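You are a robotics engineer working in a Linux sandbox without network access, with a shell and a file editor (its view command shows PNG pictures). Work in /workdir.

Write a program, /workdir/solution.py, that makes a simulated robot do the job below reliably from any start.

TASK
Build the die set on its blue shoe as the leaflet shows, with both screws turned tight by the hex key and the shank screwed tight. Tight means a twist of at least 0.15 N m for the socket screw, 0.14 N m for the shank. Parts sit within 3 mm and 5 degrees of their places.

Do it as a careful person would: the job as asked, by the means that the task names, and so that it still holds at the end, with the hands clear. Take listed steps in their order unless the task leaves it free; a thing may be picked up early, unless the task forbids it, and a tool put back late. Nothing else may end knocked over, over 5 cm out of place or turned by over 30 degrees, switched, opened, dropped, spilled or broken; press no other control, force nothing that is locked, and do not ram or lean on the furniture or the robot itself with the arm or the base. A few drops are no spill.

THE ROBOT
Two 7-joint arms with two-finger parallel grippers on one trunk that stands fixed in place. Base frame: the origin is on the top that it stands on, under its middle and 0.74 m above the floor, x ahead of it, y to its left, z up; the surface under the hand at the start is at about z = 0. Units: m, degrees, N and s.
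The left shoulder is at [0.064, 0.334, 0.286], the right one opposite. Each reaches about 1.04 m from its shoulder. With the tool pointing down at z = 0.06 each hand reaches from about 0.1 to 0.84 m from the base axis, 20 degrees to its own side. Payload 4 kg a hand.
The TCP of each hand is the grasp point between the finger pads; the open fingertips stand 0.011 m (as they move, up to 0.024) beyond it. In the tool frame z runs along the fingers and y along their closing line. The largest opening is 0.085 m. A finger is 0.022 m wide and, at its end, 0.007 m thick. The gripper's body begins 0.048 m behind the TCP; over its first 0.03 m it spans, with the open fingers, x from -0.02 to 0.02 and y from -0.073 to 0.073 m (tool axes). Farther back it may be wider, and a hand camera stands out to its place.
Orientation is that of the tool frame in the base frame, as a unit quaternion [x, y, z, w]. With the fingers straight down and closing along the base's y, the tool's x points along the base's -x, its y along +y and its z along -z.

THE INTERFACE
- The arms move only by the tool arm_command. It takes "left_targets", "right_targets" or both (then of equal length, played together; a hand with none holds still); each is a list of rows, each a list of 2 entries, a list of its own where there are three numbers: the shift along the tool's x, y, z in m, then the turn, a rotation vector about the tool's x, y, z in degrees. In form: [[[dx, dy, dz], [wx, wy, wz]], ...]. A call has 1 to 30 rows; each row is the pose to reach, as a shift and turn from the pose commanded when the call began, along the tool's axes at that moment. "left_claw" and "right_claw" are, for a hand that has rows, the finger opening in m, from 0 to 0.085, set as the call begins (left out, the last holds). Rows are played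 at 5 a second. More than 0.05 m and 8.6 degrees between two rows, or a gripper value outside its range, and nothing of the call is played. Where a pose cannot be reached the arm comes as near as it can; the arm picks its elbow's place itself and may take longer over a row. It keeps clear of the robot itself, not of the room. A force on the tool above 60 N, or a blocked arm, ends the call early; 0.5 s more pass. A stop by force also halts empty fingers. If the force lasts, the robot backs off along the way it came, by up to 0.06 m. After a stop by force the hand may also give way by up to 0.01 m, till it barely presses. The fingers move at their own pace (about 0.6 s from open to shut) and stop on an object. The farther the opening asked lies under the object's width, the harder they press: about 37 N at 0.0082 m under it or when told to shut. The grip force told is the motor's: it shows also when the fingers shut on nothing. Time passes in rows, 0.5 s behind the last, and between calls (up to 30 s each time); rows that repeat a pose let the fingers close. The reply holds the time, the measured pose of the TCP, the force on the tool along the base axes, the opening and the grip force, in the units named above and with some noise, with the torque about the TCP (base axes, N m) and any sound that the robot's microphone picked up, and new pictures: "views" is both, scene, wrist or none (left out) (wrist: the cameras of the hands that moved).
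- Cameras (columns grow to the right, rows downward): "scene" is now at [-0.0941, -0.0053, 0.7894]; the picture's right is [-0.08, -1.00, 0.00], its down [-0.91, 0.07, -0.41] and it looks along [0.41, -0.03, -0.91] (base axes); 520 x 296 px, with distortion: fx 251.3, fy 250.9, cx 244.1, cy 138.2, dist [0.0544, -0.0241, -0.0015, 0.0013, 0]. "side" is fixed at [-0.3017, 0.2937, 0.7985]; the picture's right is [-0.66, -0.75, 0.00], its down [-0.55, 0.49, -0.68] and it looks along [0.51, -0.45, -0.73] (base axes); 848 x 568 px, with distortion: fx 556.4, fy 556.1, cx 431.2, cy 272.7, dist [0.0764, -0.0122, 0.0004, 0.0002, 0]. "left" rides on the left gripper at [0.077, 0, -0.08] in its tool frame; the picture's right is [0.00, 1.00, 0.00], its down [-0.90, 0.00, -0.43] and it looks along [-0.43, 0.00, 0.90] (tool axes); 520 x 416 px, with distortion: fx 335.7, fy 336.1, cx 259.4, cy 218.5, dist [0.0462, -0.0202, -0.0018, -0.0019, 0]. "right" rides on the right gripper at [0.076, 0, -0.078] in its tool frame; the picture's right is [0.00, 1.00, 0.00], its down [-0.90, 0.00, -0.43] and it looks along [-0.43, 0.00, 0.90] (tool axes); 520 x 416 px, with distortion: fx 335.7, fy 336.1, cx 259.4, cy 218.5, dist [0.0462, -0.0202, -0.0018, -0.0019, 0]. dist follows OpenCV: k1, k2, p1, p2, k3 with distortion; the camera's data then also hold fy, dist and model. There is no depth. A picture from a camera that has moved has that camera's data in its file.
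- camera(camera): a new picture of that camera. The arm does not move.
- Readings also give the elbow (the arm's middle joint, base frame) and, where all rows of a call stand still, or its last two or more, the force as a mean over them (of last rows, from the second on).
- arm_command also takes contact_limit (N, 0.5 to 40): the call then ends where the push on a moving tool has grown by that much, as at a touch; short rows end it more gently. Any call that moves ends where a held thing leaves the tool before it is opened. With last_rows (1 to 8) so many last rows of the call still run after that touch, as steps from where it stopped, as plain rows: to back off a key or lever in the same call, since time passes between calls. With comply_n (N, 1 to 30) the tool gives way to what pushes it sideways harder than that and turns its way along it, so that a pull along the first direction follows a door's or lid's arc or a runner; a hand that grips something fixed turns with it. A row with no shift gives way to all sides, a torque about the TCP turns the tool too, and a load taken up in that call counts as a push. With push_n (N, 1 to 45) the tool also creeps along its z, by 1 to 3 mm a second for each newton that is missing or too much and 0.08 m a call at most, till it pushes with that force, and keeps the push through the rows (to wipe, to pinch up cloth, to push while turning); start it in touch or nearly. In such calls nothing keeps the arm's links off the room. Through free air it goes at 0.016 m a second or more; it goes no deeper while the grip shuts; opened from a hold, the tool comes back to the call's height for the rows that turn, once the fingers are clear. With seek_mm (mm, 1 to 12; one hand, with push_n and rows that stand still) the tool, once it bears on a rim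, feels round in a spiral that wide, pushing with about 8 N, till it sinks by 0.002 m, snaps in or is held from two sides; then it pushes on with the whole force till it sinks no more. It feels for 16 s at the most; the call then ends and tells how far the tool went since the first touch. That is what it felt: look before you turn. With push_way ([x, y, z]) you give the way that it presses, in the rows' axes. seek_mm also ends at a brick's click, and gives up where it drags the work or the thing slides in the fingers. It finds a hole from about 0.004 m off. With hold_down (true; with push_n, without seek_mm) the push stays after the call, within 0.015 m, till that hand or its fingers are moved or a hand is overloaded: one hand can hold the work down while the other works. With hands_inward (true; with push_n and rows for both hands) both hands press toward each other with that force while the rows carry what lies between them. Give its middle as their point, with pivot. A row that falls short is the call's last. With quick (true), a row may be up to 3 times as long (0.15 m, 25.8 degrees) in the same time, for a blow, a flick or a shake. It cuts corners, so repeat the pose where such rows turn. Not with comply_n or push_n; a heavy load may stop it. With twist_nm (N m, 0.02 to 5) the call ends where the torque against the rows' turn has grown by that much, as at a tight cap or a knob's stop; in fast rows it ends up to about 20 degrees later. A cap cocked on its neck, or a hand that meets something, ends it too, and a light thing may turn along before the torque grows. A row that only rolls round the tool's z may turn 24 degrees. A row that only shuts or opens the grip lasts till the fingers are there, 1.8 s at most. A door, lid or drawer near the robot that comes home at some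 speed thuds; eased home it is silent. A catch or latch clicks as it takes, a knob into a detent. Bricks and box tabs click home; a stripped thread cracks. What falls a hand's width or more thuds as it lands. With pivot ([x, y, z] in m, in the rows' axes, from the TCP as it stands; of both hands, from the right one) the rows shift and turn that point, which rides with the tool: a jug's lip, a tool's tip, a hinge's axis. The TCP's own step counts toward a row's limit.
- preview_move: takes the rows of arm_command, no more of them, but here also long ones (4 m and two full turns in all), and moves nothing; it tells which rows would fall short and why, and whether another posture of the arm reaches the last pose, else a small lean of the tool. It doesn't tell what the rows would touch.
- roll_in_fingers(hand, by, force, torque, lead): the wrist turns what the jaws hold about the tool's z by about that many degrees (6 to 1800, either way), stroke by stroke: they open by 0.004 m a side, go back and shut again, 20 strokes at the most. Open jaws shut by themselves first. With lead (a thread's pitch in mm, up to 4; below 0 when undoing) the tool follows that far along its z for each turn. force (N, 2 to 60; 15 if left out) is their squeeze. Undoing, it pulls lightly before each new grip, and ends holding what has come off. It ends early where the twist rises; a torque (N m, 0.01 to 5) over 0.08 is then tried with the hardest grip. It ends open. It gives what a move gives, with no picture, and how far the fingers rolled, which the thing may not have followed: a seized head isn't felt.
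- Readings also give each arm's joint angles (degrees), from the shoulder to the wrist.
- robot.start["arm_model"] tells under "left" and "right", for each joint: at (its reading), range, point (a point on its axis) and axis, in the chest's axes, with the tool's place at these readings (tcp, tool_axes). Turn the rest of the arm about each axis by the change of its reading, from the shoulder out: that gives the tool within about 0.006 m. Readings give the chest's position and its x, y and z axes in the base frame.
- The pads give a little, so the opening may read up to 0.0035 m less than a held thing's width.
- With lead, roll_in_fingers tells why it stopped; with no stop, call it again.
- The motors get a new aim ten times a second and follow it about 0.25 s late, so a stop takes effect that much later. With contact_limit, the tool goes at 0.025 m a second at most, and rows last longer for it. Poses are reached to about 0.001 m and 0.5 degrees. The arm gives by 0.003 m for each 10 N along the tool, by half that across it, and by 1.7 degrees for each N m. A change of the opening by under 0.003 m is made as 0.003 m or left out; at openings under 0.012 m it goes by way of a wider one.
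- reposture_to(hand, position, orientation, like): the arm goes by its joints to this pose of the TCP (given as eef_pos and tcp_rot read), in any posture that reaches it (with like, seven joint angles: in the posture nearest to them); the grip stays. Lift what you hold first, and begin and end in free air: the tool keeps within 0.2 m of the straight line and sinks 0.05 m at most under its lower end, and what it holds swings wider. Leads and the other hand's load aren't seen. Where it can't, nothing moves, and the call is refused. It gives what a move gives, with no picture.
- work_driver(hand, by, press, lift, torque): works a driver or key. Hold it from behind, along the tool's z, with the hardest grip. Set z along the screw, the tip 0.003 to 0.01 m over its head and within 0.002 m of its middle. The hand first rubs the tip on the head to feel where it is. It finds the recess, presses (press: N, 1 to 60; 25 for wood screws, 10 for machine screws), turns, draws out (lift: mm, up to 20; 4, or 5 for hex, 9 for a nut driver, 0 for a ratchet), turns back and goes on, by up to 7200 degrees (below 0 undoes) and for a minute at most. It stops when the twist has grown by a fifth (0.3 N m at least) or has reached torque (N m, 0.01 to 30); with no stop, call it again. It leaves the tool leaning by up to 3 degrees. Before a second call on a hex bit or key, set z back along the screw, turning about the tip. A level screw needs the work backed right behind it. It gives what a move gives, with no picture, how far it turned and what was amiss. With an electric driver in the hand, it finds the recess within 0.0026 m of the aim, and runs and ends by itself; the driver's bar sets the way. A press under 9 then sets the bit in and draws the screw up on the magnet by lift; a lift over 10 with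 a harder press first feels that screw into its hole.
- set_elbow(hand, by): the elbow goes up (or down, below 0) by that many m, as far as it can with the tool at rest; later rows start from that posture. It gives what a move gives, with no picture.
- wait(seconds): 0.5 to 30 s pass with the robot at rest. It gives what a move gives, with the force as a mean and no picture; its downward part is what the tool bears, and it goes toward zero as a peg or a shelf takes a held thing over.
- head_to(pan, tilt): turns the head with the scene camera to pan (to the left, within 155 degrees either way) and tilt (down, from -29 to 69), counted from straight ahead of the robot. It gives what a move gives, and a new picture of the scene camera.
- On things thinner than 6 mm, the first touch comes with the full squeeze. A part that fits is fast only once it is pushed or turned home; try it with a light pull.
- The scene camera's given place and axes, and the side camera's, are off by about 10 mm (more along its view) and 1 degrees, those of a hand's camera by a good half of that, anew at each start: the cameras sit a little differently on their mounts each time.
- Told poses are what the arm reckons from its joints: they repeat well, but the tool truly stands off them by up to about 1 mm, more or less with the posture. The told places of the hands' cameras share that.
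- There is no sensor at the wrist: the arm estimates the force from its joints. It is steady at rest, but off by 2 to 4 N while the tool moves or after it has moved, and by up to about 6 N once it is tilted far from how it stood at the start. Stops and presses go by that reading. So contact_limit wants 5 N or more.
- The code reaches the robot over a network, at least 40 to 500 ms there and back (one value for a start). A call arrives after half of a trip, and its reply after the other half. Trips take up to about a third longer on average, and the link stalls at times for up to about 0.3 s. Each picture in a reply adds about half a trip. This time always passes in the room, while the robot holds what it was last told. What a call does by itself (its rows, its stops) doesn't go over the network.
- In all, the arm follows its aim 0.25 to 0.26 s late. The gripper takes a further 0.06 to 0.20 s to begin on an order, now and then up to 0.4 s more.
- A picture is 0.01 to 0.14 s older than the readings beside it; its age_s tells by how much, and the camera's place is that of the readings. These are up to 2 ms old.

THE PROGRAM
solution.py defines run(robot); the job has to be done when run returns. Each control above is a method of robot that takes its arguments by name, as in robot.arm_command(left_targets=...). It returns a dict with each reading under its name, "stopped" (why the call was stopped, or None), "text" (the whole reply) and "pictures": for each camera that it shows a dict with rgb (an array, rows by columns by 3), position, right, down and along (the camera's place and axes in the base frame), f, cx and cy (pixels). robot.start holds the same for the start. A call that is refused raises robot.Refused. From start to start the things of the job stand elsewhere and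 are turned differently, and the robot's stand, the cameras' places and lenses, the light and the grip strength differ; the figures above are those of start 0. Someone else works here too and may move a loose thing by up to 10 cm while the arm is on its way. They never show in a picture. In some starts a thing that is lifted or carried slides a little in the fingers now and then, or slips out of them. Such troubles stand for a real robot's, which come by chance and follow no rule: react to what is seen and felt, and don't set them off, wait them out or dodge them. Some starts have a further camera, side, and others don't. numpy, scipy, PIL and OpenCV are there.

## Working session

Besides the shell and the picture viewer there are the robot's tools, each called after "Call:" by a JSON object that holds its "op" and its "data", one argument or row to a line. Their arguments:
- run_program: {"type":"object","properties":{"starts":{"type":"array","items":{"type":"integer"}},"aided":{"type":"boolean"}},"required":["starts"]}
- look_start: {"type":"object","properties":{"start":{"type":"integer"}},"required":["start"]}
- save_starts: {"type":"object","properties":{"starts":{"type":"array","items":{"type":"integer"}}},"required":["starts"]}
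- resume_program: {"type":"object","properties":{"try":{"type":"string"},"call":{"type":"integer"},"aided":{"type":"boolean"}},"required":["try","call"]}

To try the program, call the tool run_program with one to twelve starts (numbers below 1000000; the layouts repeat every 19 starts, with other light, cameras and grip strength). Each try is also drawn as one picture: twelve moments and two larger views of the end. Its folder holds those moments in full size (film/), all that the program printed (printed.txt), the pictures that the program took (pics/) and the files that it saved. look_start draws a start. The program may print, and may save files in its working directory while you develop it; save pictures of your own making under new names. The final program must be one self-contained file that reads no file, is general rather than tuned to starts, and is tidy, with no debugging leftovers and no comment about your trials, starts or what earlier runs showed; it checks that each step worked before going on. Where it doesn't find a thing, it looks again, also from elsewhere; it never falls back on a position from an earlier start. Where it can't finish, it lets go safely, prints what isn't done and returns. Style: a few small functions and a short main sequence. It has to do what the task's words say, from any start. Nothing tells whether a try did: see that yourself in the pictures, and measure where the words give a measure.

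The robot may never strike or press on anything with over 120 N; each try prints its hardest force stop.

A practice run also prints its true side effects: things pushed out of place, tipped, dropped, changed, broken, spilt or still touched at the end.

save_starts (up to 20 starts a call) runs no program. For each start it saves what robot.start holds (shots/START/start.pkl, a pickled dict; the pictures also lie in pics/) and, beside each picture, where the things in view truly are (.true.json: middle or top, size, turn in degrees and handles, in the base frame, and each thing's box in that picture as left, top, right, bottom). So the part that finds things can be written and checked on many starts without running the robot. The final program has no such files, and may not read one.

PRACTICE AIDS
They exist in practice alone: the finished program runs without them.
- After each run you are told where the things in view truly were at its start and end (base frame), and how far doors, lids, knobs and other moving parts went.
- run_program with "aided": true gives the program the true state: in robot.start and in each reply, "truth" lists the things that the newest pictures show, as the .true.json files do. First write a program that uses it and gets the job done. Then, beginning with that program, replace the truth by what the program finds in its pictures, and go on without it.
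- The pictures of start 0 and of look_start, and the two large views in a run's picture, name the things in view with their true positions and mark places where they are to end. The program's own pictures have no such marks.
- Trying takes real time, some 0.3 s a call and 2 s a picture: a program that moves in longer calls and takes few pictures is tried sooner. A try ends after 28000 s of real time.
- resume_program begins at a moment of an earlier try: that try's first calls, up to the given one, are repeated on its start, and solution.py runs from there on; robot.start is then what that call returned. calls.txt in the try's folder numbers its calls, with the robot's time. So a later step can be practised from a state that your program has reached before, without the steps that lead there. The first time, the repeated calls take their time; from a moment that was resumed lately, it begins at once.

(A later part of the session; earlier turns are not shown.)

```bash
cd /workdir && cat dev/a_world.py
```

```text
"""Builds the die set on its shoe: die block, bush, stripper plate, screws, pillars, springs, top plate, punch, shank."""
from collections import Counter, namedtuple
from functools import cache
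from itertools import combinations, islice, product

import cv2
import numpy as np
from scipy.ndimage import maximum_filter, maximum_filter1d, uniform_filter1d
from scipy.optimize import least_squares
from scipy.spatial.transform import Rotation

MM = 0.001
UP = np.array([0.0, 0.0, 1.0])
inv, norm = np.linalg.inv, np.linalg.norm


class Trouble(Exception):
    """A step did not go as it should."""


# ---------------------------------------------------------------- poses (4 x 4 matrices; m and degrees)

def shift(x=0.0, y=0.0, z=0.0):
    pose = np.eye(4)
    pose[:3, 3] = x, y, z
    return pose


def turn(x=0.0, y=0.0, z=0.0):
    pose = np.eye(4)
    pose[:3, :3] = cv2.Rodrigues(np.radians([x, y, z]))[0]
    return pose


def apply(pose, points):
    return np.asarray(points) @ pose[:3, :3].T + pose[:3, 3]


def rotvec(pose):
    return Rotation.from_matrix(pose[:3, :3]).as_rotvec(degrees=True)


def heading(way):
    return np.degrees(np.arctan2(way[1], way[0]))


def wrap(angle):
    return (angle + 180) % 360 - 180


def swing(start, end):
    """The shortest turn that takes one direction into another."""
    axis = np.cross(start, end)
    if norm(axis) < 1e-9:
        return turn(x=0 if np.dot(start, end) > 0 else 180)
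    return turn(*axis / norm(axis) * np.degrees(np.arctan2(norm(axis), np.dot(start, end))))


def downward(place, yaw, pitch=0.0):
    """A tool pose with the fingers down and the camera toward yaw."""
    return shift(*place) @ turn(z=yaw) @ turn(x=180) @ turn(y=pitch)


def camera_pose(picture):
    pose = shift(*picture["position"])
    pose[:3, :3] = Rotation.from_matrix(np.c_[picture["right"], picture["down"], picture["along"]]).as_matrix()
    return pose


def line(start, goal, step=0.04):
    """Poses along the straight line to the goal."""
    way, angle = goal[:3, 3] - start[:3, 3], rotvec(inv(start) @ goal)
    count = min(int(max(norm(way) / step, norm(angle) / 8)) + 1, 30)
    return [shift(*way * k / count) @ start @ turn(*angle * k / count) for k in range(1, count + 1)]


# ---------------------------------------------------------------- the shapes of things (given in mm)

Solid = namedtuple("Solid", "frame half corner")


def slab(length, width, foot, top, corner=0.0, at=(0, 0), lean=np.eye(4)):
    """A prism with rounded corners."""
    frame = shift(at[0] * MM, at[1] * MM, (foot + top) / 2 * MM) @ lean
    return Solid(frame, np.array([length, width, top - foot]) / 2 * MM, corner * MM)


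def rod(diameter, foot, top, **where):
    return slab(diameter, diameter, foot, top, diameter / 2, **where)


def link(start, end, radius):
    """A rod between two points (m)."""
    frame = shift(*(start + end) / 2) @ swing(UP, end - start)
    return Solid(frame, np.array([radius, radius, norm(end - start) / 2]), radius)


def placed(pose, solids):
    return [solid._replace(frame=pose @ solid.frame) for solid in solids]


def distance(points, solids):
    """From each point to the nearest solid; below zero inside."""
    nearest = np.full(points.shape[:-1], 1.0)
    for frame, half, corner in solids:
        q = np.abs((points - frame[:3, 3]) @ frame[:3, :3]) - half + [corner, corner, 0]
        side = np.hypot(*np.moveaxis(np.maximum(q[..., :2], 0), -1, 0)) + np.minimum(q[..., :2].max(-1), 0) - corner
        gap = np.hypot(np.maximum(side, 0), np.maximum(q[..., 2], 0)) + np.minimum(np.maximum(side, q[..., 2]), 0)
        nearest = np.minimum(nearest, gap)
    return nearest


def skin(solid, spacing):
    """Points that cover a solid's surface."""
    axes = [np.linspace(-h, h, 2 * int(np.ceil(h / spacing)) + 1) for h in solid.half]
    points = np.stack(np.meshgrid(*axes), -1).reshape(-1, 3)
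    points = points[(np.abs(points) > solid.half - 1e-9).any(1)]
    core = np.clip(points[:, :2], solid.corner - solid.half[:2], solid.half[:2] - solid.corner)
    out = points[:, :2] - core
    points[:, :2] = core + out * np.minimum(1, solid.corner / np.maximum(norm(out, axis=1, keepdims=True), 1e-9))
    return apply(solid.frame, points)


Kind = namedtuple("Kind", "solids bevel rings colour rests symmetry", defaults=((0, 90), 0))
DOWELS, TAPPED, BORES = [(-21, 14), (21, -14)], [(21, 14), (-21, -14)], {"thin pillar": -56, "thick pillar": 56}
CORNER_HOLES = DOWELS + TAPPED

# solids: the most striking one first; rings: x, y, z and diameter of the rims of holes; rests: the tilts in which
# the thing can lie; symmetry: the turn about its axis that leaves it alike (0 for round things)
KINDS = {
    "shoe": Kind([slab(156, 84, 0, 20, 8)] + [rod(7, 20, 42, at=at) for at in DOWELS], 0.2,
                 [(-56, 0, 20, 19), (56, 0, 20, 23), (0, 0, 19, 12)] + [(*at, 19, 8.5) for at in TAPPED],
                 "blue", (0,), 360),
    "hex key": Kind([rod(15.5, 66, 150, lean=turn(y=90)), rod(6.5, 0, 100)], 3.8, [], "red", (0,), 180),
    "spring": Kind([rod(30.4, 0, 50)], 0, [(0, 0, 50, 21)], "red"),
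    "stripper plate": Kind([slab(60, 48, 0, 12, 4)], 0.2, [(0, 0, 11, 11.5)] + [(*at, 11, 8.5) for at in CORNER_HOLES],
                           "brass", (0,), 180),
    "top plate": Kind([slab(146, 40, 0, 12, 10), rod(25, 12, 19, at=(-56, 0)), rod(29, 12, 19, at=(56, 0)),
                       rod(26.5, 12, 20.5)], 0.2, [(-56, 0, 19, 16.5), (56, 0, 19, 20.5), (0, 0, 19.5, 10.5)],
                      "blue", (0,), 360),
    "die block": Kind([slab(60, 48, 0, 16, 4)], 0.2, [(0, 0, 15, 20.5)] + [(*at, 15, 8.3) for at in CORNER_HOLES],
                      "grey", (0,), 180),
    "thick pillar": Kind([rod(20, 0, 100)], 1.5, [], "grey"),
    "thin pillar": Kind([rod(16, 0, 100)], 1.6, [], "grey"),
    "shank": Kind([rod(35, 0, 24), rod(20, 24, 52)], 1.2, [], "grey", (0, 106, 91)),
    "screw": Kind([rod(13, 38, 46), rod(8, 0, 38)], 0.5, [], "dark", (86,)),
    "punch": Kind([rod(16, 46, 56), rod(10, 0, 46)], 0.3, [], "grey", (0, 86)),
    "bush": Kind([rod(20, 0, 16)], 0.8, [(0, 0, 16, 10.5)], "grey"),
    "leaflet": Kind([slab(420, 2, -16, 281, lean=turn(x=-26.8))], 0, [], "grey", (0,), 360),
}


class Thing:
    def __init__(self, kind, pose):
        self.kind, self.pose, self.shape = kind, pose, KINDS[kind]
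        self.height = max(solid.frame[2, 3] + np.abs(solid.frame[2, :3]) @ solid.half for solid in self.shape.solids)

    @property
    def solids(self):
        return placed(self.pose, self.shape.solids)

    @property
    def middle(self):
        return apply(self.pose, UP * self.height / 2)

    @property
    def upright(self):
        return self.pose[2, 2] > 0.9


def resting(kind, place, yaw, tilt=0.0, level=0.0):
    """A thing with its middle over place, tilted from upright toward yaw and bearing on the given level."""
    thing = Thing(kind, turn(z=yaw) @ turn(y=tilt))
    lowest = min(skin(solid, 0.01)[:, 2].min() for solid in thing.solids)
    thing.pose = shift(*(np.asarray(place[:2]) - thing.middle[:2]), level - lowest) @ thing.pose
    return thing
```

```bash
cd /workdir && cat dev/b_arm.py
```

```text
# ---------------------------------------------------------------- the arms

OPEN = 0.085
STILL = [[0, 0, 0], [0, 0, 0]]
HAND_BODY = [slab(38, 86, -100, -66, 8), slab(36, 56, -66, -48), slab(20, 36, -120, -82, at=(-43, 0)),
             slab(26, 28, -111, -85, at=(79, 0), lean=turn(y=-25)), slab(36, 14, -122, -102, at=(52, 0)),
             rod(78, -160, -99), slab(50, 92, -172, -133, 8, at=(58, 0)), rod(86, -310, -160)]
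BODY_POINTS = np.concatenate([skin(solid, max(0.015, min(solid.half) * 0.75)) for solid in HAND_BODY])


def fingertip(opening):
    """How far the fingertips stand beyond the TCP."""
    return np.interp(opening, [0, 0.016, 0.035, 0.048, 0.06, 0.07, OPEN],
                     [0.024, 0.0244, 0.0232, 0.0214, 0.019, 0.0164, 0.011])


def bar(start, end, width):
    """A link of a finger between two pivots (their y and z in the tool's frame)."""
    frame = shift(0, *(start + end) / 2 * MM) @ turn(x=heading(end - start)) @ turn(y=90)
    return Solid(frame, np.array([7, norm(end - start) / 2 + 7, width / 2]) * MM, 7 * MM)


def finger_solids(opening):
    tip, gap = fingertip(opening) / MM, opening / 2 / MM
    root, joint, heel, knuckle, drive = np.array([(13, -77), (gap + 7.5, tip - 44.5), (gap + 25.5, tip - 51),
                                                  (min(56 + gap / 3, 62), -63.5 - 0.56 * gap), (36, -83)])
    finger = [slab(22, 7.5, tip - 38, tip, at=(0, gap + 3.75)), slab(15, 7, tip - 38, tip - 6, at=(0, gap + 10)),
              bar(root, joint, 38), bar(joint, heel, 27), bar(heel, knuckle, 27), bar(knuckle, drive, 14)]
    return finger + placed(turn(z=180), finger)


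@cache
def finger_points(millimetres):
    return np.concatenate([skin(solid, 0.012) for solid in finger_solids(millimetres * MM)])


def outline(opening, load=()):
    """Points on the fingers and on what they carry, in the tool's frame."""
    return np.concatenate([finger_points(round(opening / MM))] + [skin(solid, 0.011) for solid in load])


class Arm:
    def __init__(self, robot, name):
        self.robot, self.name = robot, name
        self.side = 1 if name == "left" else -1
        model = robot.start["arm_model"][name]
        points = np.array(model["point"]) + robot.start["chest position"]
        self.shoulder = np.array([*points[0, :2], points[1, 2]])
        self.upper, self.fore = norm(points[3] - points[1]), norm(points[5] - points[3])
        self.hand = norm(np.array(model["tcp"]) - model["point"][5])
        self.base = link(self.shoulder * [1, 1, 0], self.shoulder + UP * 0.06, 0.058)
        self.wound = model["at"][6] * model["axis"][6][2]
        self.mount = self.load = self.grip = None
        self.read(robot.start)
        self.home, self.camera = self.pose, inv(self.pose) @ camera_pose(robot.start["pictures"][name])

    def read(self, reply):
        self.pose = shift(*reply[f"{self.name}_eef_pos"])
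        self.pose[:3, :3] = Rotation.from_quat(reply[f"{self.name}_tcp_rot"]).as_matrix()
        self.opening = reply[f"{self.name}_grip_width"]
        self.force = np.array(reply[f"{self.name}_force"])
        self.elbow = np.array(reply[f"{self.name}_elbow"])
        if self.load:
            self.load.pose = self.pose @ self.grip
        return reply

    def is_at(self, pose, within):
        miss = inv(self.pose) @ pose
        return max(norm(miss[:3, 3]), 0.1 * norm(np.radians(rotvec(miss)))) < within

    def wrist(self, pose):
        return pose[:3, 3] - self.hand * pose[:3, 2]

    def posture(self, pose):
        """The lean, bend, roll, nod and spin of the joints for a tool pose with the elbow up, and the elbow's place."""
        way = self.wrist(pose) - self.shoulder
        bend = np.arccos(np.clip((way @ way - self.upper ** 2 - self.fore ** 2) / (2 * self.upper * self.fore), -1, 1))
        lean = np.arctan2(norm(way[:2]), way[2])
        lean -= np.arctan2(self.fore * np.sin(bend), self.upper + self.fore * np.cos(bend))
        upper_arm = turn(z=heading(way)) @ turn(y=np.degrees(lean))
        rest = (upper_arm @ turn(y=np.degrees(bend)))[:3, :3].T @ pose[:3, :3]
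        angles = (np.degrees(lean), np.degrees(bend), heading(rest[:, 2]),
                  np.degrees(np.arccos(np.clip(rest[2, 2], -1, 1))), heading([rest[2, 0], -rest[2, 1]]))
        return angles, self.shoulder + upper_arm[:3, 2] * self.upper

    def slack(self, pose):
        """How many degrees the posture for a pose keeps from the nearest limit or stretched joint."""
        lean, bend, roll, nod, spin = self.posture(pose)[0]
        return min(lean + 2, bend - 15, 143 - bend, 120 - abs(roll), nod - 10, 113 - nod, 168 - abs(spin))

    def solids(self, pose, elbow):
        return ([self.base, link(self.shoulder, elbow, 0.058), link(elbow, self.wrist(pose), 0.055)]
                + placed(pose, HAND_BODY + finger_solids(self.opening)))

    def clearance(self, poses, points, solids):
        """The least room between the solids and this arm at any of the poses; points are those of outline()."""
        poses = np.array(poses)
        places, axes = poses[:, None, :3, 3], poses[:, :3, :3].transpose(0, 2, 1)
        spine = places + np.outer([0.04, -0.04, -0.12, -0.2, -0.28], UP) @ axes
        joints = np.array([[self.wrist(pose), self.posture(pose)[1], self.shoulder] for pose in poses])
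        limbs = np.linspace(joints[:, :2], joints[:, 1:], 8)
        tips, body = places + points @ axes, places + BODY_POINTS @ axes
        room = min(body[..., 2].min() - 0.004, distance(limbs, solids).min() - 0.06)
        for solid in solids + [self.base]:
            near = distance(spine, [solid]).min(1) < 0.15
            if near.any():
                room = min(room, distance(tips[near], [solid]).min(), distance(body[near], [solid]).min() - 0.002)
        return room

    def polar(self, pose):
        """A tool pose as the wrist's bearing and reach from the shoulder, the height, the tilt and the spin."""
        way = self.wrist(pose) - self.shoulder
        own = turn(z=-heading(way)) @ pose
        tilt = swing(-UP, own[:3, 2])
        return np.array([heading(way), norm(way[:2]), pose[2, 3], *rotvec(tilt)[:2], heading((tilt.T @ own)[:, 0])])

    def unpolar(self, bearing, reach, height, tilt_x=0.0, tilt_y=0.0, spin=0.0):
        pose = turn(z=bearing) @ turn(tilt_x, tilt_y) @ downward((0, 0, 0), spin)
        place = self.shoulder + apply(turn(z=bearing), [reach, 0, 0]) + self.hand * pose[:3, 2]
        return shift(place[0], place[1], height) @ pose

    def arc(self, start, end):
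        """Poses that lead round the shoulder from one pose to another, a row apart."""
        first, last = self.polar(start), self.polar(end)
        probe = [self.unpolar(*state) for state in np.linspace(first, last, 7)]
        steps = [inv(a) @ b for a, b in zip(probe, probe[1:])]
        count = int(6 * max(max(norm(step[:3, 3]) / 0.046, norm(rotvec(step)) / 8) for step in steps)) + 1
        return [self.unpolar(*state) for state in np.linspace(first, last, count + 1)[1:]]

    def route(self, start, goal, points, solids):
        """A low and roomy way up from the start, across and down to the goal, if need be with the arm drawn in
        on the way; None if there is none."""
        best, most = None, 0.003
        for drawn_in, floor in product((False, True), (0.07, 0.1, 0.135, 0.17, 0.22, 0.29, 0.04)):
            first, last = [shift(z=max(floor - apply(pose, points)[:, 2].min(), 0)) @ pose for pose in (start, goal)]
            stops = [first, last]
            if drawn_in:
                near, far = sorted(map(self.polar, stops), key=lambda state: state[1])
                bearing, _, height, *attitude = 0.3 * near + 0.7 * far
                stops.insert(1, self.unpolar(bearing, 0.38, height, *attitude))
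            across = [pose for a, b in zip(stops, stops[1:]) for pose in self.arc(a, b)]
            if min(map(self.slack, across)) < 0:
                continue
            halves = [line(a, b, 0.03)[0] for a, b in zip([first] + across, across)]
            free = self.clearance(across + halves, points, solids)
            if free > most and self.clearance(line(start, first, 0.015) + line(last, goal, 0.015), points, solids) > 0.001:
                best, most = line(start, first) + across + line(last, goal), free + 0.002
            if most > 0.017:
                break
        return best

    def rows(self, poses):
        rows, last = [], np.zeros(3)
        for pose in poses:
            step = inv(self.pose) @ pose
            angle = rotvec(step)
            last = min(angle, angle * (1 - 360 / max(norm(angle), 1e-9)), key=lambda a: norm(a - last))
            rows.append([step[:3, 3].tolist(), last.tolist()])
        return rows

    def can_follow(self, *legs):
        rows = self.rows([pose for leg in legs for pose in leg[::-int(np.ceil(len(leg) / (30 // len(legs))))][::-1]])
        return "fall short" not in self.robot.preview_move(**{f"{self.name}_targets": rows})["text"]

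    def command(self, rows, opening=None, **options):
        if opening is not None:
            options[f"{self.name}_claw"] = float(np.clip(opening, 0, OPEN))
        return self.read(self.robot.arm_command(**{f"{self.name}_targets": rows}, **options))

    def follow(self, poses, opening=None):
        for first in range(0, len(poses), 29):
            chunk = poses[first:first + 29]
            stopped = self.command(self.rows(chunk + chunk[-1:]), opening)["stopped"]
            if not stopped and not self.is_at(chunk[-1], 0.0015):
                stopped = self.command(self.rows(line(self.pose, chunk[-1], 0.01)))["stopped"]
            if stopped or not self.is_at(chunk[-1], 0.004):
                raise Trouble(f"the {self.name} arm did not get there ({stopped or 'out of reach'})")

    def move(self, goal, opening=None, step=0.04):
        self.follow(line(self.pose, goal, step), opening)

    def feel(self, goal, force, step=0.005):
        """Goes straight to the goal, or till it meets that force; tells whether it did."""
        return bool(self.command(self.rows(line(self.pose, goal, step)), contact_limit=force)["stopped"])

    def fingers(self, opening):
        self.command([STILL], opening)

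    def push(self, force, rows=10, **options):
        """Presses straight down with that force."""
        self.command([STILL] * rows, push_n=force, push_way=(-self.pose[2, :3]).tolist(), **options)

    def raise_elbow(self):
        """Brings the elbow back up to where the plans expect it."""
        if self.posture(self.pose)[1][2] > self.elbow[2] + 0.012:
            self.read(self.robot.set_elbow(hand=self.name, by=0.2))
```

```bash
cd /workdir && cat dev/c_eyes.py
```

```text
# ---------------------------------------------------------------- pictures

def colour_maps(rgb):
    """How much each pixel is of each colour (0 to 1), judged against the wood of the bench."""
    r, g, b = cv2.split(np.log(cv2.GaussianBlur(np.float32(rgb), (0, 0), 0.7) + 12))
    tones = np.dstack([r - g, b - g, (r + g + b) / 3])
    wood = tones[(abs(tones[..., 0] - 0.22) < 0.17) & (abs(tones[..., 1] + 0.35) < 0.25) & (tones[..., 2] > 4.3)]
    wood = np.median(np.float32([*wood[::23], (0.17, -0.29, 4.9)]), axis=0)
    richness = np.clip((wood[0] - wood[1]) / 0.47, 0.6, 1.1)
    warm, cool, light = cv2.split((tones - wood) / np.float32([richness, richness, 1]))
    red = np.clip((warm + 0.5 * cool - 0.09) / 0.1, 0, 1)
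    blue = np.clip((-warm - 0.22) / 0.1, 0, 1)
    dark = np.clip((-light - 0.8) / 0.6, 0, 1) * np.clip((cool + 0.12) / 0.12, 0, 1) * (1 - red)
    steel = np.clip((0.5 * cool - 0.8 * warm - 0.15 * np.clip(light, -0.25, 0.3) - 0.1) / 0.07, 0, 1)
    grey = np.maximum(steel * (1 - red), dark)
    brass = np.clip((-warm - np.maximum(0.53 * cool, 0.3 * cool) - 0.035) / 0.04, 0, 1) * (1 - blue)
    return {"grey": grey, "dark": dark, "blue": (blue + grey) / 2, "red": red, "brass": brass}


class View:
    """A picture freed of its distortion, the place of its camera, and the solids that stood in the way."""

    def __init__(self, picture, blockers, told, mount=None):
        self.lens = np.array([[picture["f"], 0, picture["cx"]], [0, picture.get("fy", picture["f"]), picture["cy"]], UP])
        self.size, self.blockers = picture["rgb"].shape[1::-1], blockers
        distortion = np.array(picture.get("dist", np.zeros(5)), float)
        maps = cv2.initUndistortRectifyMap(self.lens, distortion, None, self.lens, self.size, cv2.CV_32FC1)
        self.rgb = cv2.remap(picture["rgb"], *maps, cv2.INTER_CUBIC, borderMode=cv2.BORDER_REPLICATE)
        self.frame = cv2.remap(np.ones(self.rgb.shape[:2], np.float32), *maps, cv2.INTER_NEAREST)
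        self.colours, self.told = colour_maps(self.rgb), told
        self.correct(np.zeros(6) if mount is None else mount)

    def correct(self, mount):
        self.pose = self.told @ shift(*mount[:3]) @ turn(*mount[3:])
        self.place, self.projection = self.pose[:3, 3], self.lens @ inv(self.pose)[:3]

    def pixels(self, points):
        own = apply(self.projection, points)
        return own[..., :2] / np.maximum(own[..., 2:], 0.01)

    def ground(self, pixels):
        ways = np.c_[pixels, np.ones(len(pixels))] @ (self.pose[:3, :3] @ inv(self.lens)).T
        return self.place - ways * self.place[2] / np.minimum(ways[:, 2:], -0.05)

    def in_the_way(self, solids):
        """The solids and the robot, less what carries the camera."""
        return [solid for solid in solids + self.blockers if distance(self.place, [solid]) > 0.022]

    def sees(self, points, solids):
        """Which of the points are in the picture and hidden by none of the solids."""
        sight, size = np.linspace(points.mean(0), self.place, 30), np.ptp(points, axis=0).max()
        solids = [solid for solid in self.in_the_way(solids) if distance(sight, [solid]).min() < size + 0.02]
        length = norm(sight[-1] - sight[0])
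        steps = np.geomspace(0.0025, length - 0.03, 36)
        probes = points[:, None] + (self.place - points[:, None]) * steps[:, None] / length
        clear = (distance(probes, solids) > 0.03 * steps - 0.0005).all(1)
        return clear & (sample(self.frame, self.pixels(points)[None])[0] > 0.99)

    def uncovered(self, solids):
        """1 where the picture shows neither the robot nor any of the solids."""
        mask = self.frame.copy()
        for solid in self.in_the_way(solids):
            points = skin(solid._replace(half=solid.half + 0.002), max(solid.half) / 2)
            points = points[(points - self.place) @ self.pose[:3, 2] > 0.02]
            if len(points):
                cv2.fillConvexPoly(mask, cv2.convexHull(np.int32(np.clip(self.pixels(points), -9999, 9999))), 0)
        return mask

    def from_above(self, image, area, level):
        """The image as a map of an area at that level."""
        plane = (shift(z=level) @ area.corner)[:, [0, 1, 3]] * [CELL, CELL, 1]
        return cv2.warpPerspective(image, self.projection @ plane, area.cells,
                                   flags=cv2.INTER_LINEAR | cv2.WARP_INVERSE_MAP)


def sample(image, pixels):
    return cv2.remap(image, np.float32(pixels), None, cv2.INTER_LINEAR)


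def calibrate(views):
    """How a hand's camera truly sits on its mount: its views must then agree on the grain of the bench top."""
    sift = cv2.SIFT_create(1500, contrastThreshold=0.008, enable_precise_upscale=True)
    found = [sift.detectAndCompute(cv2.cvtColor(view.rgb, cv2.COLOR_RGB2GRAY), None) for view in views]
    spots = [np.array([spot.pt for spot in keys]) for keys, _ in found]
    pairs = []
    for i, j in combinations(range(len(views)), 2):
        matches = cv2.BFMatcher().knnMatch(found[i][1], found[j][1], k=2)
        one, two = np.reshape([(a.queryIdx, a.trainIdx) for a, b in matches if a.distance < 0.8 * b.distance],
                              (-1, 2)).astype(int).T
        near = norm(views[i].ground(spots[i][one]) - views[j].ground(spots[j][two]), axis=1) < 0.03
        pairs.append((views[i], spots[i][one[near]], views[j], spots[j][two[near]]))

    def gaps(mount):
        for view in views:
            view.correct(mount)
        return np.concatenate([(a.ground(one) - b.ground(two))[:, :2].ravel() for a, one, b, two in pairs])

    mount = np.zeros(6)
    for scale in (0.004, 0.001, 0.0004):
        mount = least_squares(gaps, mount, loss="cauchy", f_scale=scale, x_scale=[1, 1, 1, 200, 200, 200]).x
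    gaps(mount)
    return mount


# ---------------------------------------------------------------- finding things

CELL, SPAN = 0.002, 160
Area = namedtuple("Area", "corner cells")
IN_RACK = {"thin pillar": 0.006, "thick pillar": 0.006, "hex key": 0.005}
ON_BENCH, IN_HAND = np.array([1, 1, 0, 0, 0, 1]), np.array([1, 0, 1, 0, 1, 0])


@cache
def rims(kind):
    """Points on a kind's rims, each with a second one a little farther along."""
    shape = KINDS[kind]
    loops = [(frame @ shift(z=end * half[2]), half[:2] - shape.bevel * MM, corner - shape.bevel * MM)
             for frame, half, corner in shape.solids for end in (-1, 1)]
    loops += [(shift(x * MM, y * MM, z * MM), np.full(2, d / 2 * MM), d / 2 * MM) for x, y, z, d in shape.rings]
    pairs = []
    for frame, half, corner in loops:
        angles = np.radians(np.arange(1, 362, 2))
        ways = np.c_[np.cos(angles), np.sin(angles)]
        loop = np.sign(ways) * (half - corner) + ways * corner
        along = np.r_[0, np.cumsum(norm(np.diff(loop, axis=0), axis=1))]
        stops = np.linspace(0, along[-1], int(np.clip(along[-1] / 0.003, 16, 80)), endpoint=False)[:, None] + [0, 1e-4]
        pairs.append(apply(frame, np.stack([*(np.interp(stops, along, column) for column in loop.T), 0 * stops], -1)))
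    return np.concatenate(pairs)


def contours(thing, eye):
    """A thing's rims, and the lines along which its sides turn away from the eye."""
    pairs = [apply(thing.pose, rims(thing.kind))]
    for frame, half, corner in thing.solids:
        across = np.cross(UP, apply(inv(frame), eye))
        stops = np.linspace(-half[2], half[2], int(np.clip(half[2] / 0.0015, 3, 40)))[1:-1, None] + [0, 1e-4]
        for way in (across, -across):
            edge = np.sign(way) * (half - corner) + way / max(norm(way), 1e-9) * corner
            pairs.append(apply(frame, edge + stops[..., None] * UP))
    return np.concatenate(pairs)


def edge_profiles(view, things, solids, motions):
    """How strong an edge the picture shows across each visible contour point, at quarter-pixel steps,
    and by how many such steps each of the motions moves that point."""
    pairs = np.concatenate([contours(thing, view.place) for thing in things])
    pairs = pairs[view.sees(pairs[:, 0], solids + [solid for thing in things for solid in thing.solids])]
    if not len(pairs):
        return np.zeros((0, 2 * SPAN + 1)), np.zeros((0, len(motions)))
    spots, ahead = view.pixels(pairs[:, 0]), view.pixels(pairs[:, 1])
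    normals = (ahead - spots)[:, ::-1] * [1, -1] / norm(ahead - spots, axis=1, keepdims=True)
    strip = sample(np.float32(view.rgb), spots[:, None] + normals[:, None] * np.arange(-SPAN - 4, SPAN + 5)[:, None] / 4)
    step = norm((strip[:, 8:] - strip[:, :-8]) @ [[1 / 3, 2, 0], [1 / 3, -2, -2], [1 / 3, 0, 2]], axis=-1)
    step /= uniform_filter1d(strip.mean(-1), 49)[:, 4:-4] + 25
    rates = [((view.pixels(apply(motion, pairs[:, 0])) - spots) * normals).sum(1) * 4 for motion in motions]
    return step / (step + 0.4), np.transpose(rates)


def fit(things, views, solids, frame, freedom, reach, angle):
    """Moves the things together, by up to reach and angle about the frame's free axes, onto the edges in the views.
    Tells how plainly the views show their edges there."""
    limits = np.diag(freedom * np.repeat([reach, angle], 3))[freedom > 0]
    trials = np.array(list(product(np.linspace(-1, 1, 11), repeat=len(limits))))

    def motion(step):
        return frame @ shift(*step[:3]) @ turn(*step[3:]) @ inv(frame)

    for _ in range(3):
        parts = [edge_profiles(view, things, solids, [motion(limit / 10) for limit in limits]) for view in views]
        strength, rates = (np.concatenate(part) for part in zip(*parts))
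        if len(strength) < 12:
            return 0.0
        blurred = maximum_filter1d(strength, 1 + 2 * int(np.abs(rates).sum(1).mean() / 2))
        stops = np.clip(np.rint(10 * trials @ rates.T).astype(int) + SPAN, 0, 2 * SPAN)
        scores = blurred[np.arange(len(strength)), stops].mean(1) - 0.01 * (trials ** 2).sum(1)
        step = motion(trials[scores.argmax()] @ limits)
        for thing in things:
            thing.pose = step @ thing.pose
        limits = limits / 3.5
    return strength[:, SPAN - 2:SPAN + 3].max(1).mean() - np.median(strength[:, SPAN - 40:SPAN + 41], axis=1).mean()


def template(thing):
    """Weights for a map from above: above zero on the thing, below zero round it."""
    cells = np.arange(-int(0.1 / CELL), int(0.1 / CELL) + 1) * CELL
    grid = np.stack(np.meshgrid(cells, cells, np.linspace(0, thing.middle[2] * 2, 12)), -1)
    gap = distance(grid, thing.solids).min(-1)
    on, round_it = gap < 0.0005, (gap > 0.002) & (gap < 0.008)
    for x, y, _, diameter in thing.shape.rings if thing.upright else ():
        on &= norm(grid[:, :, 0, :2] - [x * MM, y * MM], axis=-1) > diameter / 2 * MM
    rim = int(np.abs(cells)[round_it.any(0) | round_it.any(1)].max() * 1.2 / CELL) + 1
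    middle = slice(max(len(cells) // 2 - rim, 0), len(cells) // 2 + rim + 1)
    return np.float32(on / on.sum() - round_it / round_it.sum())[middle, middle]


def candidates(kind, tilt, views, masks, area):
    """The few poses in which the colours of the views speak most for such a thing, with their scores."""
    level = 0 if tilt else IN_RACK.get(kind, 0)
    model = resting(kind, (0, 0), 0, tilt, level)
    face = model.solids[0]
    height = face.frame[2, 3] + (face.half[2] if face.frame[2, 2] > 0.9 else 0)
    maps = sum(view.from_above(np.dstack([view.colours[model.shape.colour] * mask, mask]), area, height)
               for view, mask in zip(views, masks))
    field, weights = (maps[..., 0] + 0.03) / (maps[..., 1] + 0.1), template(model)
    yaws = np.arange(0, 360 if tilt else model.shape.symmetry or 1, 10)
    turns = [cv2.getRotationMatrix2D((len(weights) // 2,) * 2, -float(yaw), 1) for yaw in yaws]
    scores = np.array([cv2.filter2D(field, -1, cv2.warpAffine(weights, each, weights.shape)) for each in turns])
    best = scores.max(0)
    peaks = np.argwhere((best == maximum_filter(best, 11)) & (best > 0.25))
    for row, column in sorted(peaks, key=lambda peak: -best[tuple(peak)])[:4]:
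        place = apply(area.corner, [column * CELL, row * CELL, 0])
        yaw = heading(area.corner[:, 0]) + yaws[scores[:, row, column].argmax()]
        for flip in (0, 180) if len(yaws) == 36 else (0,):
            yield best[row, column], resting(kind, place, yaw + flip, tilt, level)


def best_views(thing, views, solids):
    probes = apply(thing.pose, rims(thing.kind)[::5, 0])
    shown = [view.sees(probes, solids).mean() / norm(view.place - thing.middle) ** 2 for view in views]
    return [views[i] for i in np.argsort(shown)[::-1][:4] if shown[i] > 0]


def refine(things, views, solids, reach=0.004, angle=6.0):
    """Fits things that rest on the bench as one to the best few views of them."""
    lead, views = things[0], best_views(things[0], views, solids)
    freedom = ON_BENCH * [1, 1, 1, 1, 1, bool(lead.shape.symmetry) or not lead.upright]
    return fit(things, views, solids, shift(*lead.middle), freedom, reach, angle) if views else 0.0


def find(kind, views, solids, area):
    """A thing of that kind in the area, apart from the solids; None if the views show none."""
    masks = [view.uncovered(solids) for view in views]
    found = [(score * refine([thing], views, solids), thing) for tilt in KINDS[kind].rests
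             for score, thing in candidates(kind, tilt, views, masks, area)]
    score, thing = max(found, key=lambda pair: pair[0], default=(0, None))
    return thing if score > 0.055 else None


def tint(things, views, solids):
    """How much the top of the first thing has its colour in the views."""
    top = skin(things[0].solids[0], 0.004)
    top = top[top[:, 2] > top[:, 2].max() - 0.003]
    solids = solids + [solid for thing in things[1:] for solid in thing.solids]
    tones = [sample(view.colours[things[0].shape.colour], view.pixels(top)[None])[0, view.sees(top, solids)]
             for view in best_views(things[0], views, solids)]
    return np.concatenate(tones + [[0.0]]).mean()


def shows(views, things, solids):
    """Whether the views show the things about where they are thought to be; if so, fits them to the views."""
    seen = [Thing(thing.kind, thing.pose) for thing in things]
    plain = refine(seen, views, solids)
    if plain < 0.1 or plain < 0.2 and tint(seen, views, solids) < 0.3:
        return False
    for thing, better in zip(things, seen):
        thing.pose = better.pose
    return True
```

```bash
cd /workdir && cat dev/d_bench.py
```

```text
# ---------------------------------------------------------------- the bench

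HEAD_POST = [rod(104, 0, 80), slab(180, 60, 78, 110, 8, at=(-20, 0)),
             link(np.array([0.03, 0, 0.1]), np.array([-0.09, 0, 0.8]), 0.028)]
# From the shoe as it stands at first: the wall, the shelf on it, and the tins and cartons under that.
BACK = [slab(3000, 100, 0, 2000, at=(0, 520)), slab(3000, 200, 725, 1000, at=(0, 380)),
        slab(3000, 150, 0, 210, at=(0, 395))]
ANYTHING = slab(1100, 560, 0, 125, at=(0, -50))
RACKS = {"thin pillar": [slab(150, 36, 0, 23, at=(56, 0)), slab(196, 24, 0, 8, at=(56, 0))],
         "hex key": [slab(130, 36, 0, 34, at=(-36, 0)), slab(176, 24, 0, 8, at=(-36, 0))]}
STOCK = ["hex key", "spring", "spring", "stripper plate", "top plate", "die block", "thick pillar", "thin pillar",
         "shank", "screw", "screw", "punch", "bush"]


class Bench:
    """What is known of the things on the bench, and the two arms that work at it."""

    def __init__(self, robot):
        self.robot, self.arms = robot, [Arm(robot, "left"), Arm(robot, "right")]
        self.fixed, self.racks = list(HEAD_POST), {}
        self.loose, self.die = [], []
        self.frame = self.leaflet = self.stand = None
        self.working = self.arms[0]

    def solids(self, *but):
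        things = [thing for thing in self.loose + self.die if thing not in but]
        return self.fixed + sum(self.racks.values(), []) + [solid for thing in things for solid in thing.solids]

    def obstacles(self, arm, *but):
        other = self.arms[arm is self.arms[0]]
        return self.solids(*but) + other.solids(other.home, other.posture(other.home)[1])

    def view(self, camera, picture=None):
        picture = picture or self.robot.camera(camera=camera)["pictures"][camera]
        blockers = [solid for arm in self.arms for solid in arm.solids(arm.pose, arm.elbow)]
        for arm in self.arms:
            if arm.name == camera:
                return View(picture, blockers, arm.pose @ arm.camera, arm.mount)
        return View(picture, blockers, camera_pose(picture))

    def way(self, arm, goal, opening=None):
        load = placed(arm.grip, arm.load.shape.solids) if arm.load else []
        return arm.route(arm.pose, goal, outline(opening or arm.opening, load), self.obstacles(arm))

    def try_to_go(self, arm, goal):
        self.use(arm)
        way = self.way(arm, goal)
        if not way or not arm.can_follow(way):
            return False
        arm.follow(way)
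        arm.raise_elbow()
        return True

    def go(self, arm, goal):
        if not self.try_to_go(arm, goal):
            raise Trouble(f"the {arm.name} arm has no clear way")

    def use(self, arm):
        """Sends the other arm home."""
        if self.working is not arm:
            self.go(self.working, self.working.home)
            self.working = arm


def find_bearings(bench):
    """Finds the shoe with the head camera: the bench is laid out square to it."""
    area, view = Area(shift(0.05, -0.5), (300, 500)), bench.view("scene", bench.robot.start["pictures"]["scene"])
    for pan in (0, 25, -25, None):
        shoe = find("shoe", [view], [], area)
        if shoe:
            bench.frame = shoe.pose @ turn(z=0 if shoe.pose[0, 1] > 0 else 180)
            bench.fixed += placed(bench.frame, BACK)
            return
        if pan is not None:
            view = bench.view("scene", bench.robot.head_to(pan=pan, tilt=60)["pictures"]["scene"])
    raise Trouble("the shoe was not found")


def spread_arms(bench):
    """Gives each arm a home out to its side, as far as the wall allows, and sends it there."""
    solids = bench.fixed + placed(bench.frame, [ANYTHING, slab(1100, 200, 0, 265, at=(0, 385))])
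    for arm in sorted(bench.arms, key=lambda arm: -abs(arm.pose[1, 3])):
        arm.move(shift(z=0.32 - arm.pose[2, 3]) @ arm.pose @ turn(z=0.6 * arm.wound), OPEN)
        arm.raise_elbow()
        for bearing in (70, 45, 20, 0, -10, -20, -30):
            arm.home = arm.unpolar(bearing * arm.side, 0.38, 0.32)
            way = arm.route(arm.pose, arm.home, outline(OPEN), solids)
            if way and arm.can_follow(way):
                arm.follow(way)
                arm.raise_elbow()
                break
        else:
            raise Trouble(f"the {arm.name} arm has no room")


def find_leaflet(bench):
    view = bench.view("scene", bench.robot.head_to(pan=heading(apply(bench.frame, [0, 0.3, 0])), tilt=55)["pictures"]["scene"])
    guesses = [Thing("leaflet", bench.frame @ shift(x, 0.29)) for x in (-0.12, -0.06, 0, 0.06, 0.12)]
    bench.leaflet = max(guesses, key=lambda guess: refine([guess], [view], [], 0.05, 10))


def sweep(bench, arm, offset):
    """Pictures from above of all that lies on an arm's side of the bench."""
    poses, rings = [], [(0.36, 0.26, 0, -20), (0.32, 0.27)]
    for bearing in (40, 5, -30, -60, -85):
        poses += [arm.unpolar((bearing + offset) * arm.side, *ring) for ring in rings]
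        rings.reverse()
    if arm.mount is None:
        place = (*bench.frame[:2, 3], 0.17)
        poses += [downward(place, heading(place - arm.shoulder) + spin * arm.side, pitch)
                  for spin, pitch in ((95, -12), (0, 0), (-95, 0))]
    bench.use(arm)
    arm.fingers(OPEN)
    views = [bench.view(arm.name) for pose in poses if bench.try_to_go(arm, pose)]
    if arm.mount is None:
        arm.mount = calibrate(views)
    return views


def take_stock(bench, views):
    """Brings what is known of the things up to date with the views; tells the kinds that are missing."""
    area = Area(bench.frame @ shift(-0.56, -0.34), (520, 295))
    if not bench.die or not shows(views, bench.die, bench.solids(*bench.die)):
        shoe = find("shoe", views, bench.fixed, area)
        if not shoe:
            return ["shoe"]
        step = shoe.pose @ inv(bench.die[0].pose) if bench.die else None
        bench.die = [shoe] + [Thing(thing.kind, step @ thing.pose) for thing in bench.die[1:]]
    bench.loose = [thing for thing in bench.loose if shows(views, [thing], bench.solids(thing))]
    missing = []
    for kind, count in Counter(STOCK).items():
        for _ in range(count - sum(thing.kind == kind for thing in bench.loose + bench.die)):
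            thing = find(kind, views, bench.solids(), area)
            if not thing:
                missing.append(kind)
                continue
            bench.loose.append(thing)
            if kind in RACKS and kind not in bench.racks and thing.upright:
                bench.racks[kind] = placed(shift(*thing.pose[:2, 3]) @ turn(*rotvec(bench.frame)), RACKS[kind])
                bench.stand = thing.pose if kind == "hex key" else bench.stand
    return missing


def survey(bench):
    """Looks the bench over, and again from elsewhere while something is missing."""
    views, fixed = [], bench.fixed
    for offset in (0, -15):
        bench.fixed = fixed + ([] if bench.die else placed(bench.frame, [ANYTHING])
                               + placed(shift(z=0.02), bench.leaflet.solids))
        for arm in sorted(bench.arms, key=lambda arm: arm is not bench.working):
            views += sweep(bench, arm, offset)
        if not bench.die:
            refine([bench.leaflet], views, [], 0.03, 4)
            fixed = fixed + [solid._replace(half=solid.half + [0.04, 0, 0]) for solid in bench.leaflet.solids]
        bench.fixed = fixed
        if not take_stock(bench, views):
            return


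# ---------------------------------------------------------------- taking and setting down

# Where a thing is held: how far up its axis, how wide it is there, and how far the fingers reach below that (mm).
HOLDS = {"die block": (8, 48, 6), "bush": (12, 20, 4.5), "stripper plate": (6, 48, 4.5), "screw": (42, 13, 5.5),
         "thin pillar": (85, 16, 10), "thick pillar": (85, 20, 10), "spring": (38, 30, 10), "top plate": (6, 40, 4.5),
         "punch": (51, 16, 8), "shank": (43, 20, 14), "hex key": (108, 16, 32)}
PLAY, LIFT, HOVER, STAND_DEPTH = 0.009, 0.045, 0.012, 0.029
Grasp = namedtuple("Grasp", "pick grip width bother")
Plan = namedtuple("Plan", "arm grasp opening goal")


def closings(thing, anyhow):
    """How the fingers can close on a thing: the height on its axis and the width there (mm), and the tool's yaw."""
    height, width, _ = HOLDS[thing.kind]
    if thing.upright and not thing.shape.symmetry:
        return [(height, width, yaw) for yaw in range(0, 360, 15)]
    ways, length = [(height, width, 0)] + [(height, 60, 90)] * (width == 48), thing.height / MM
    if anyhow and not thing.upright:
        ways += [(length / 2, length, 90)] * int(length < 70)
        for height in (0.55 * length, 0.2 * length):
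            body = min(thing.shape.solids, key=lambda solid: distance(UP * height * MM, [solid]))
            ways.append((height, 2 * body.half[1] / MM, 0))
    along = heading(thing.pose[:, 0 if thing.upright else 2])
    return [(height, width, along + yaw + flip) for height, width, yaw in ways for flip in (0, 180)]


def grasps(thing, pitches, anyhow):
    """Tool poses with the lowest corner of the pads just under a hold. A rod that is only to be got out of a tight
    place may also be taken askew, so that the closing fingers turn it, or with the hand leaning to one side."""
    twists = list(product((0, 20, -20), (0, 10, -10))) if anyhow and not thing.upright else [(0, 0)]
    for (height, width, yaw), pitch, (skew, roll) in product(closings(thing, anyhow), pitches, twists):
        point, corner = apply(thing.pose, UP * height * MM), [-0.011 * np.sign(pitch), 0, fingertip(width * MM)]
        under = min(HOLDS[thing.kind][2] * MM, point[2] - 0.0012 - 0.0003 * abs(roll))
        hand = (turn(z=yaw) @ shift(corner[0] * np.cos(np.radians(2 * pitch)), 0, -under) @ turn(x=180 + roll)
                @ turn(y=pitch) @ shift(*np.negative(corner)))
        if not (roll and width > 25):
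            yield Grasp(shift(*point) @ turn(z=skew) @ hand, inv(shift(*point) @ hand) @ thing.pose, width * MM,
                        abs(skew) + abs(roll) + 5 * (width != HOLDS[thing.kind][1]))


def span(thing, grasp):
    """How wide the fingers have to be to come down round a thing."""
    points = np.concatenate([skin(solid, 0.004) for solid in thing.solids])
    own = apply(inv(grasp.pick), points - np.outer([0, 0.005, 0.01, 0.02], UP)[:, None])
    between = (abs(own[..., 0]) < 0.013) & (own[..., 2] < fingertip(grasp.width) + 0.002)
    return 2 * abs(own[..., 1][between]).max(initial=grasp.width / 2)


def awkwardness(arm, pose):
    """Leaning is awkward, most of all with the camera low; so are a wound wrist and a long or short reach."""
    lean, state = np.degrees(np.arcsin(pose[2, 0])), arm.polar(pose)
    return lean ** 2 / (40 if lean > 0 else 20) + abs(state[5]) / 10 + 60 * abs(state[1] - 0.42)


def room(arm, pose, rise, opening, solids):
    """How much room the hand has at a pose and straight above it; none if the arm cannot be there."""
    poses = line(shift(z=rise + 0.01) @ pose, pose, 0.015)
    if min(arm.slack(pose), arm.slack(poses[0])) < 2:
        return 0.0
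    return arm.clearance(poses, outline(opening), solids)


def plans(bench, thing, goals, rise, pitches, anyhow=False):
    """The ways to take a thing and bring it, from rise above, down to one of the goals; the easiest first."""
    def cost(arm, grasp):
        lean = np.degrees(np.arcsin((goals[0] @ inv(grasp.grip))[2, 0]))
        return (awkwardness(arm, grasp.pick) + lean ** 2 / (40 if lean > 0 else 10) + grasp.bother
                + 10 * (arm is not bench.working))

    picks = [(arm, grasp) for grasp in grasps(thing, pitches, anyhow) for arm in bench.arms
             if (goals[0] @ inv(grasp.grip))[2, 2] < -0.2 and arm.slack(grasp.pick) > 2]
    picks.sort(key=lambda pick: cost(*pick))
    solids, measured = {arm: bench.obstacles(arm, thing) for arm in bench.arms}, {}
    for (least, most), (index, (arm, grasp)) in product([(0.007, 9), (0.003, 0.007), (0.0005, 0.003)], enumerate(picks)):
        if index not in measured:
            opening = span(thing, grasp) + PLAY - 0.003 * anyhow
            measured[index] = opening, room(arm, grasp.pick, LIFT, opening, solids[arm])
        opening, free = measured[index]
        if not least < free <= most:
            continue
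        for goal in sorted(goals, key=lambda goal: awkwardness(arm, goal @ inv(grasp.grip))):
            place = goal @ inv(grasp.grip)
            if room(arm, place, rise, grasp.width + PLAY, solids[arm]) > 0.001:
                load = outline(grasp.width, placed(grasp.grip, thing.shape.solids))
                carry = arm.route(shift(z=LIFT) @ grasp.pick, shift(z=rise) @ place, load, solids[arm])
                if carry:
                    yield Plan(arm, grasp, opening, goal), carry + [place]
                    break


def choose(bench, *task):
    """The easiest plan that the robot can follow, or None."""
    for plan, carry in islice(plans(bench, *task), 25):
        bench.use(plan.arm)
        way = bench.way(plan.arm, shift(z=LIFT) @ plan.grasp.pick, plan.opening)
        if way and plan.arm.can_follow(way + [plan.grasp.pick], carry):
            return plan
    return None


def take(bench, thing, plan):
    arm, grasp, before = plan.arm, plan.grasp, thing.pose
    arm.fingers(plan.opening)
    bench.go(arm, shift(z=LIFT) @ grasp.pick)
    bench.loose.remove(thing)
    if not shows([bench.view(arm.name)], [thing], bench.solids()):
        raise Trouble(f"the {thing.kind} is not where it was")
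    pick = thing.pose @ inv(before) @ grasp.pick
    arm.move(shift(z=LIFT * 0.8) @ pick)
    if arm.feel(pick, 9):
        raise Trouble(f"the fingers met something on their way to the {thing.kind}")
    arm.fingers(0)
    if not grasp.width - 0.004 < arm.opening < plan.opening - 0.004:
        raise Trouble(f"the fingers missed the {thing.kind}")
    miss = inv(arm.pose) @ pick
    arm.load, arm.grip = thing, shift(*miss[:3, 3] * [1, 0, 1]) @ turn(y=rotvec(miss)[1]) @ grasp.grip
    arm.move(shift(z=LIFT) @ arm.pose, step=0.015)


def let_go(arm, rise=LIFT):
    arm.load = None
    arm.fingers(arm.opening + PLAY)
    arm.move(shift(z=rise) @ arm.pose, step=0.02)


def check_grip(arm, view):
    """Corrects the grip if the view shows that the load has slid or swung in the fingers."""
    pads = shift(*apply(arm.pose, [0, 0, 0.015])) @ turn(z=heading(arm.pose[:, 1]) - 90)
    held, slid = Thing(arm.load.kind, arm.load.pose), Thing(arm.load.kind, arm.load.pose)
    freedom = np.array([0, 0, 1, held.kind == "hex key", 1, 0])
    if fit([slid], [view], [], pads, freedom, 0.01, 10) > fit([held], [view], [], pads, freedom, 0.001, 1) + 0.06:
        arm.load.pose, arm.grip = slid.pose, inv(arm.pose) @ slid.pose


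def hover(bench, arm, goal, height):
    """Brings the load to that height over a goal, and tells the view from there."""
    bench.go(arm, shift(z=height) @ goal @ inv(arm.grip))
    view = bench.view(arm.name)
    check_grip(arm, view)
    return view


def sink(arm, goal, depth, free, seek):
    """Lowers the load into a guide of that depth till it is free above the goal; backs out if it does not get there."""
    def left():
        return arm.load.pose[2, 3] - goal[2, 3]

    def tool(height):
        return shift(z=height) @ goal @ inv(arm.grip)

    arm.move(tool(depth + 0.005), step=0.005)
    arm.feel(tool(free or -0.003), 8, 0.004)
    if seek and left() > depth - 0.0015:
        arm.push(12, seek_mm=3)
    if free + 0.0015 < left() < depth - 0.0015:
        arm.feel(shift(z=free - left() - 0.006) @ arm.pose, 30, 0.003)
    if left() < free + 0.0015:
        return True
    arm.move(shift(z=depth + HOVER - left()) @ arm.pose, step=0.01)
    return False


def set_down(bench, arm, goal):
    """Sets the load on the bench top or, if it is the key, in its stand."""
    thing = arm.load
    if thing.kind == "hex key":
        for attempt in range(4):
            hover(bench, arm, goal, STAND_DEPTH + HOVER)
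            if sink(arm, goal, STAND_DEPTH, 0, attempt):
                break
        else:
            raise Trouble("the hex key does not go into its stand")
    else:
        hover(bench, arm, goal, LIFT)
        arm.feel(shift(z=-0.002) @ goal @ inv(arm.grip), 7, 0.003)
    thing.pose = shift(*thing.pose[:2, 3], goal[2, 3]) @ turn(*rotvec(goal))
    bench.loose.append(thing)
    let_go(arm)


def open_places(bench, thing, tilt):
    """Poses for a thing with that tilt at a few open places on the bench, the roomiest and nearest first."""
    grid = apply(bench.frame, list(product(np.arange(-0.36, 0.37, 0.02), np.arange(-0.18, 0.15, 0.02), [0.01])))
    free = np.minimum(distance(grid, bench.solids(thing) + [arm.base for arm in bench.arms]), 0.11)
    reach = np.min([norm((grid - arm.shoulder)[:, :2], axis=1) for arm in bench.arms], axis=0)
    worth = np.where((free > 0.05) & (reach > 0.28), free - 0.08 * norm(grid - thing.middle, axis=1), -1)
    spots = [thing.middle]
    for index in np.argsort(-worth):
        if worth[index] > -1 and len(spots) < 7 and norm(grid[index] - spots, axis=1).min() > 0.06:
            spots.append(grid[index])
    return [[resting(thing.kind, spot, yaw, tilt).pose for yaw in range(0, 360, 30)] for spot in spots[1:]]


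def take_for(bench, thing, goals, rise, pitches):
    """Takes a thing so that it can be brought down to one of the goals, if need be by way of an open place."""
    plan = choose(bench, thing, goals, rise, pitches)
    start, tilt = thing.pose, np.degrees(np.arccos(np.clip(thing.pose[2, 2], -1, 1)))
    for poses in [] if plan else open_places(bench, thing, tilt):
        stops = []
        for thing.pose in poses:
            stops += [thing.pose for _ in islice(plans(bench, thing, goals, rise, pitches), 2, 3)]
        thing.pose = start
        detour = stops and choose(bench, thing, stops, LIFT, range(-40, 61, 10), True)
        if detour:
            take(bench, thing, detour)
            set_down(bench, detour.arm, detour.goal)
            plan = choose(bench, thing, goals, rise, pitches)
            break
    if not plan:
        raise Trouble(f"the {thing.kind} cannot be reached")
    take(bench, thing, plan)
    return plan


def fetch(bench, kind, goals, rise):
    """Takes a thing of that kind for one of the goals, and tells the plan. Of what lies on its side, thin pins go in
    from a leaning hand; the rest is stood up first."""
    things = [thing for thing in bench.loose if thing.kind == kind]
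    if not things:
        raise Trouble(f"the {kind} was not found")
    thing = max(things, key=lambda thing: distance(thing.middle, bench.solids(thing)))
    leaning = (-20, -30, -40, 40, 50, 60)
    if not thing.upright and kind in ("screw", "punch"):
        return take_for(bench, thing, goals, rise, leaning)
    if not thing.upright:
        plan = take_for(bench, thing, sum(open_places(bench, thing, 0), []), LIFT, leaning)
        set_down(bench, plan.arm, plan.goal)
    return take_for(bench, thing, goals, rise, (0,) if kind in ("hex key", "shank") else (0, 15, -15, 30, -30, 40))
```

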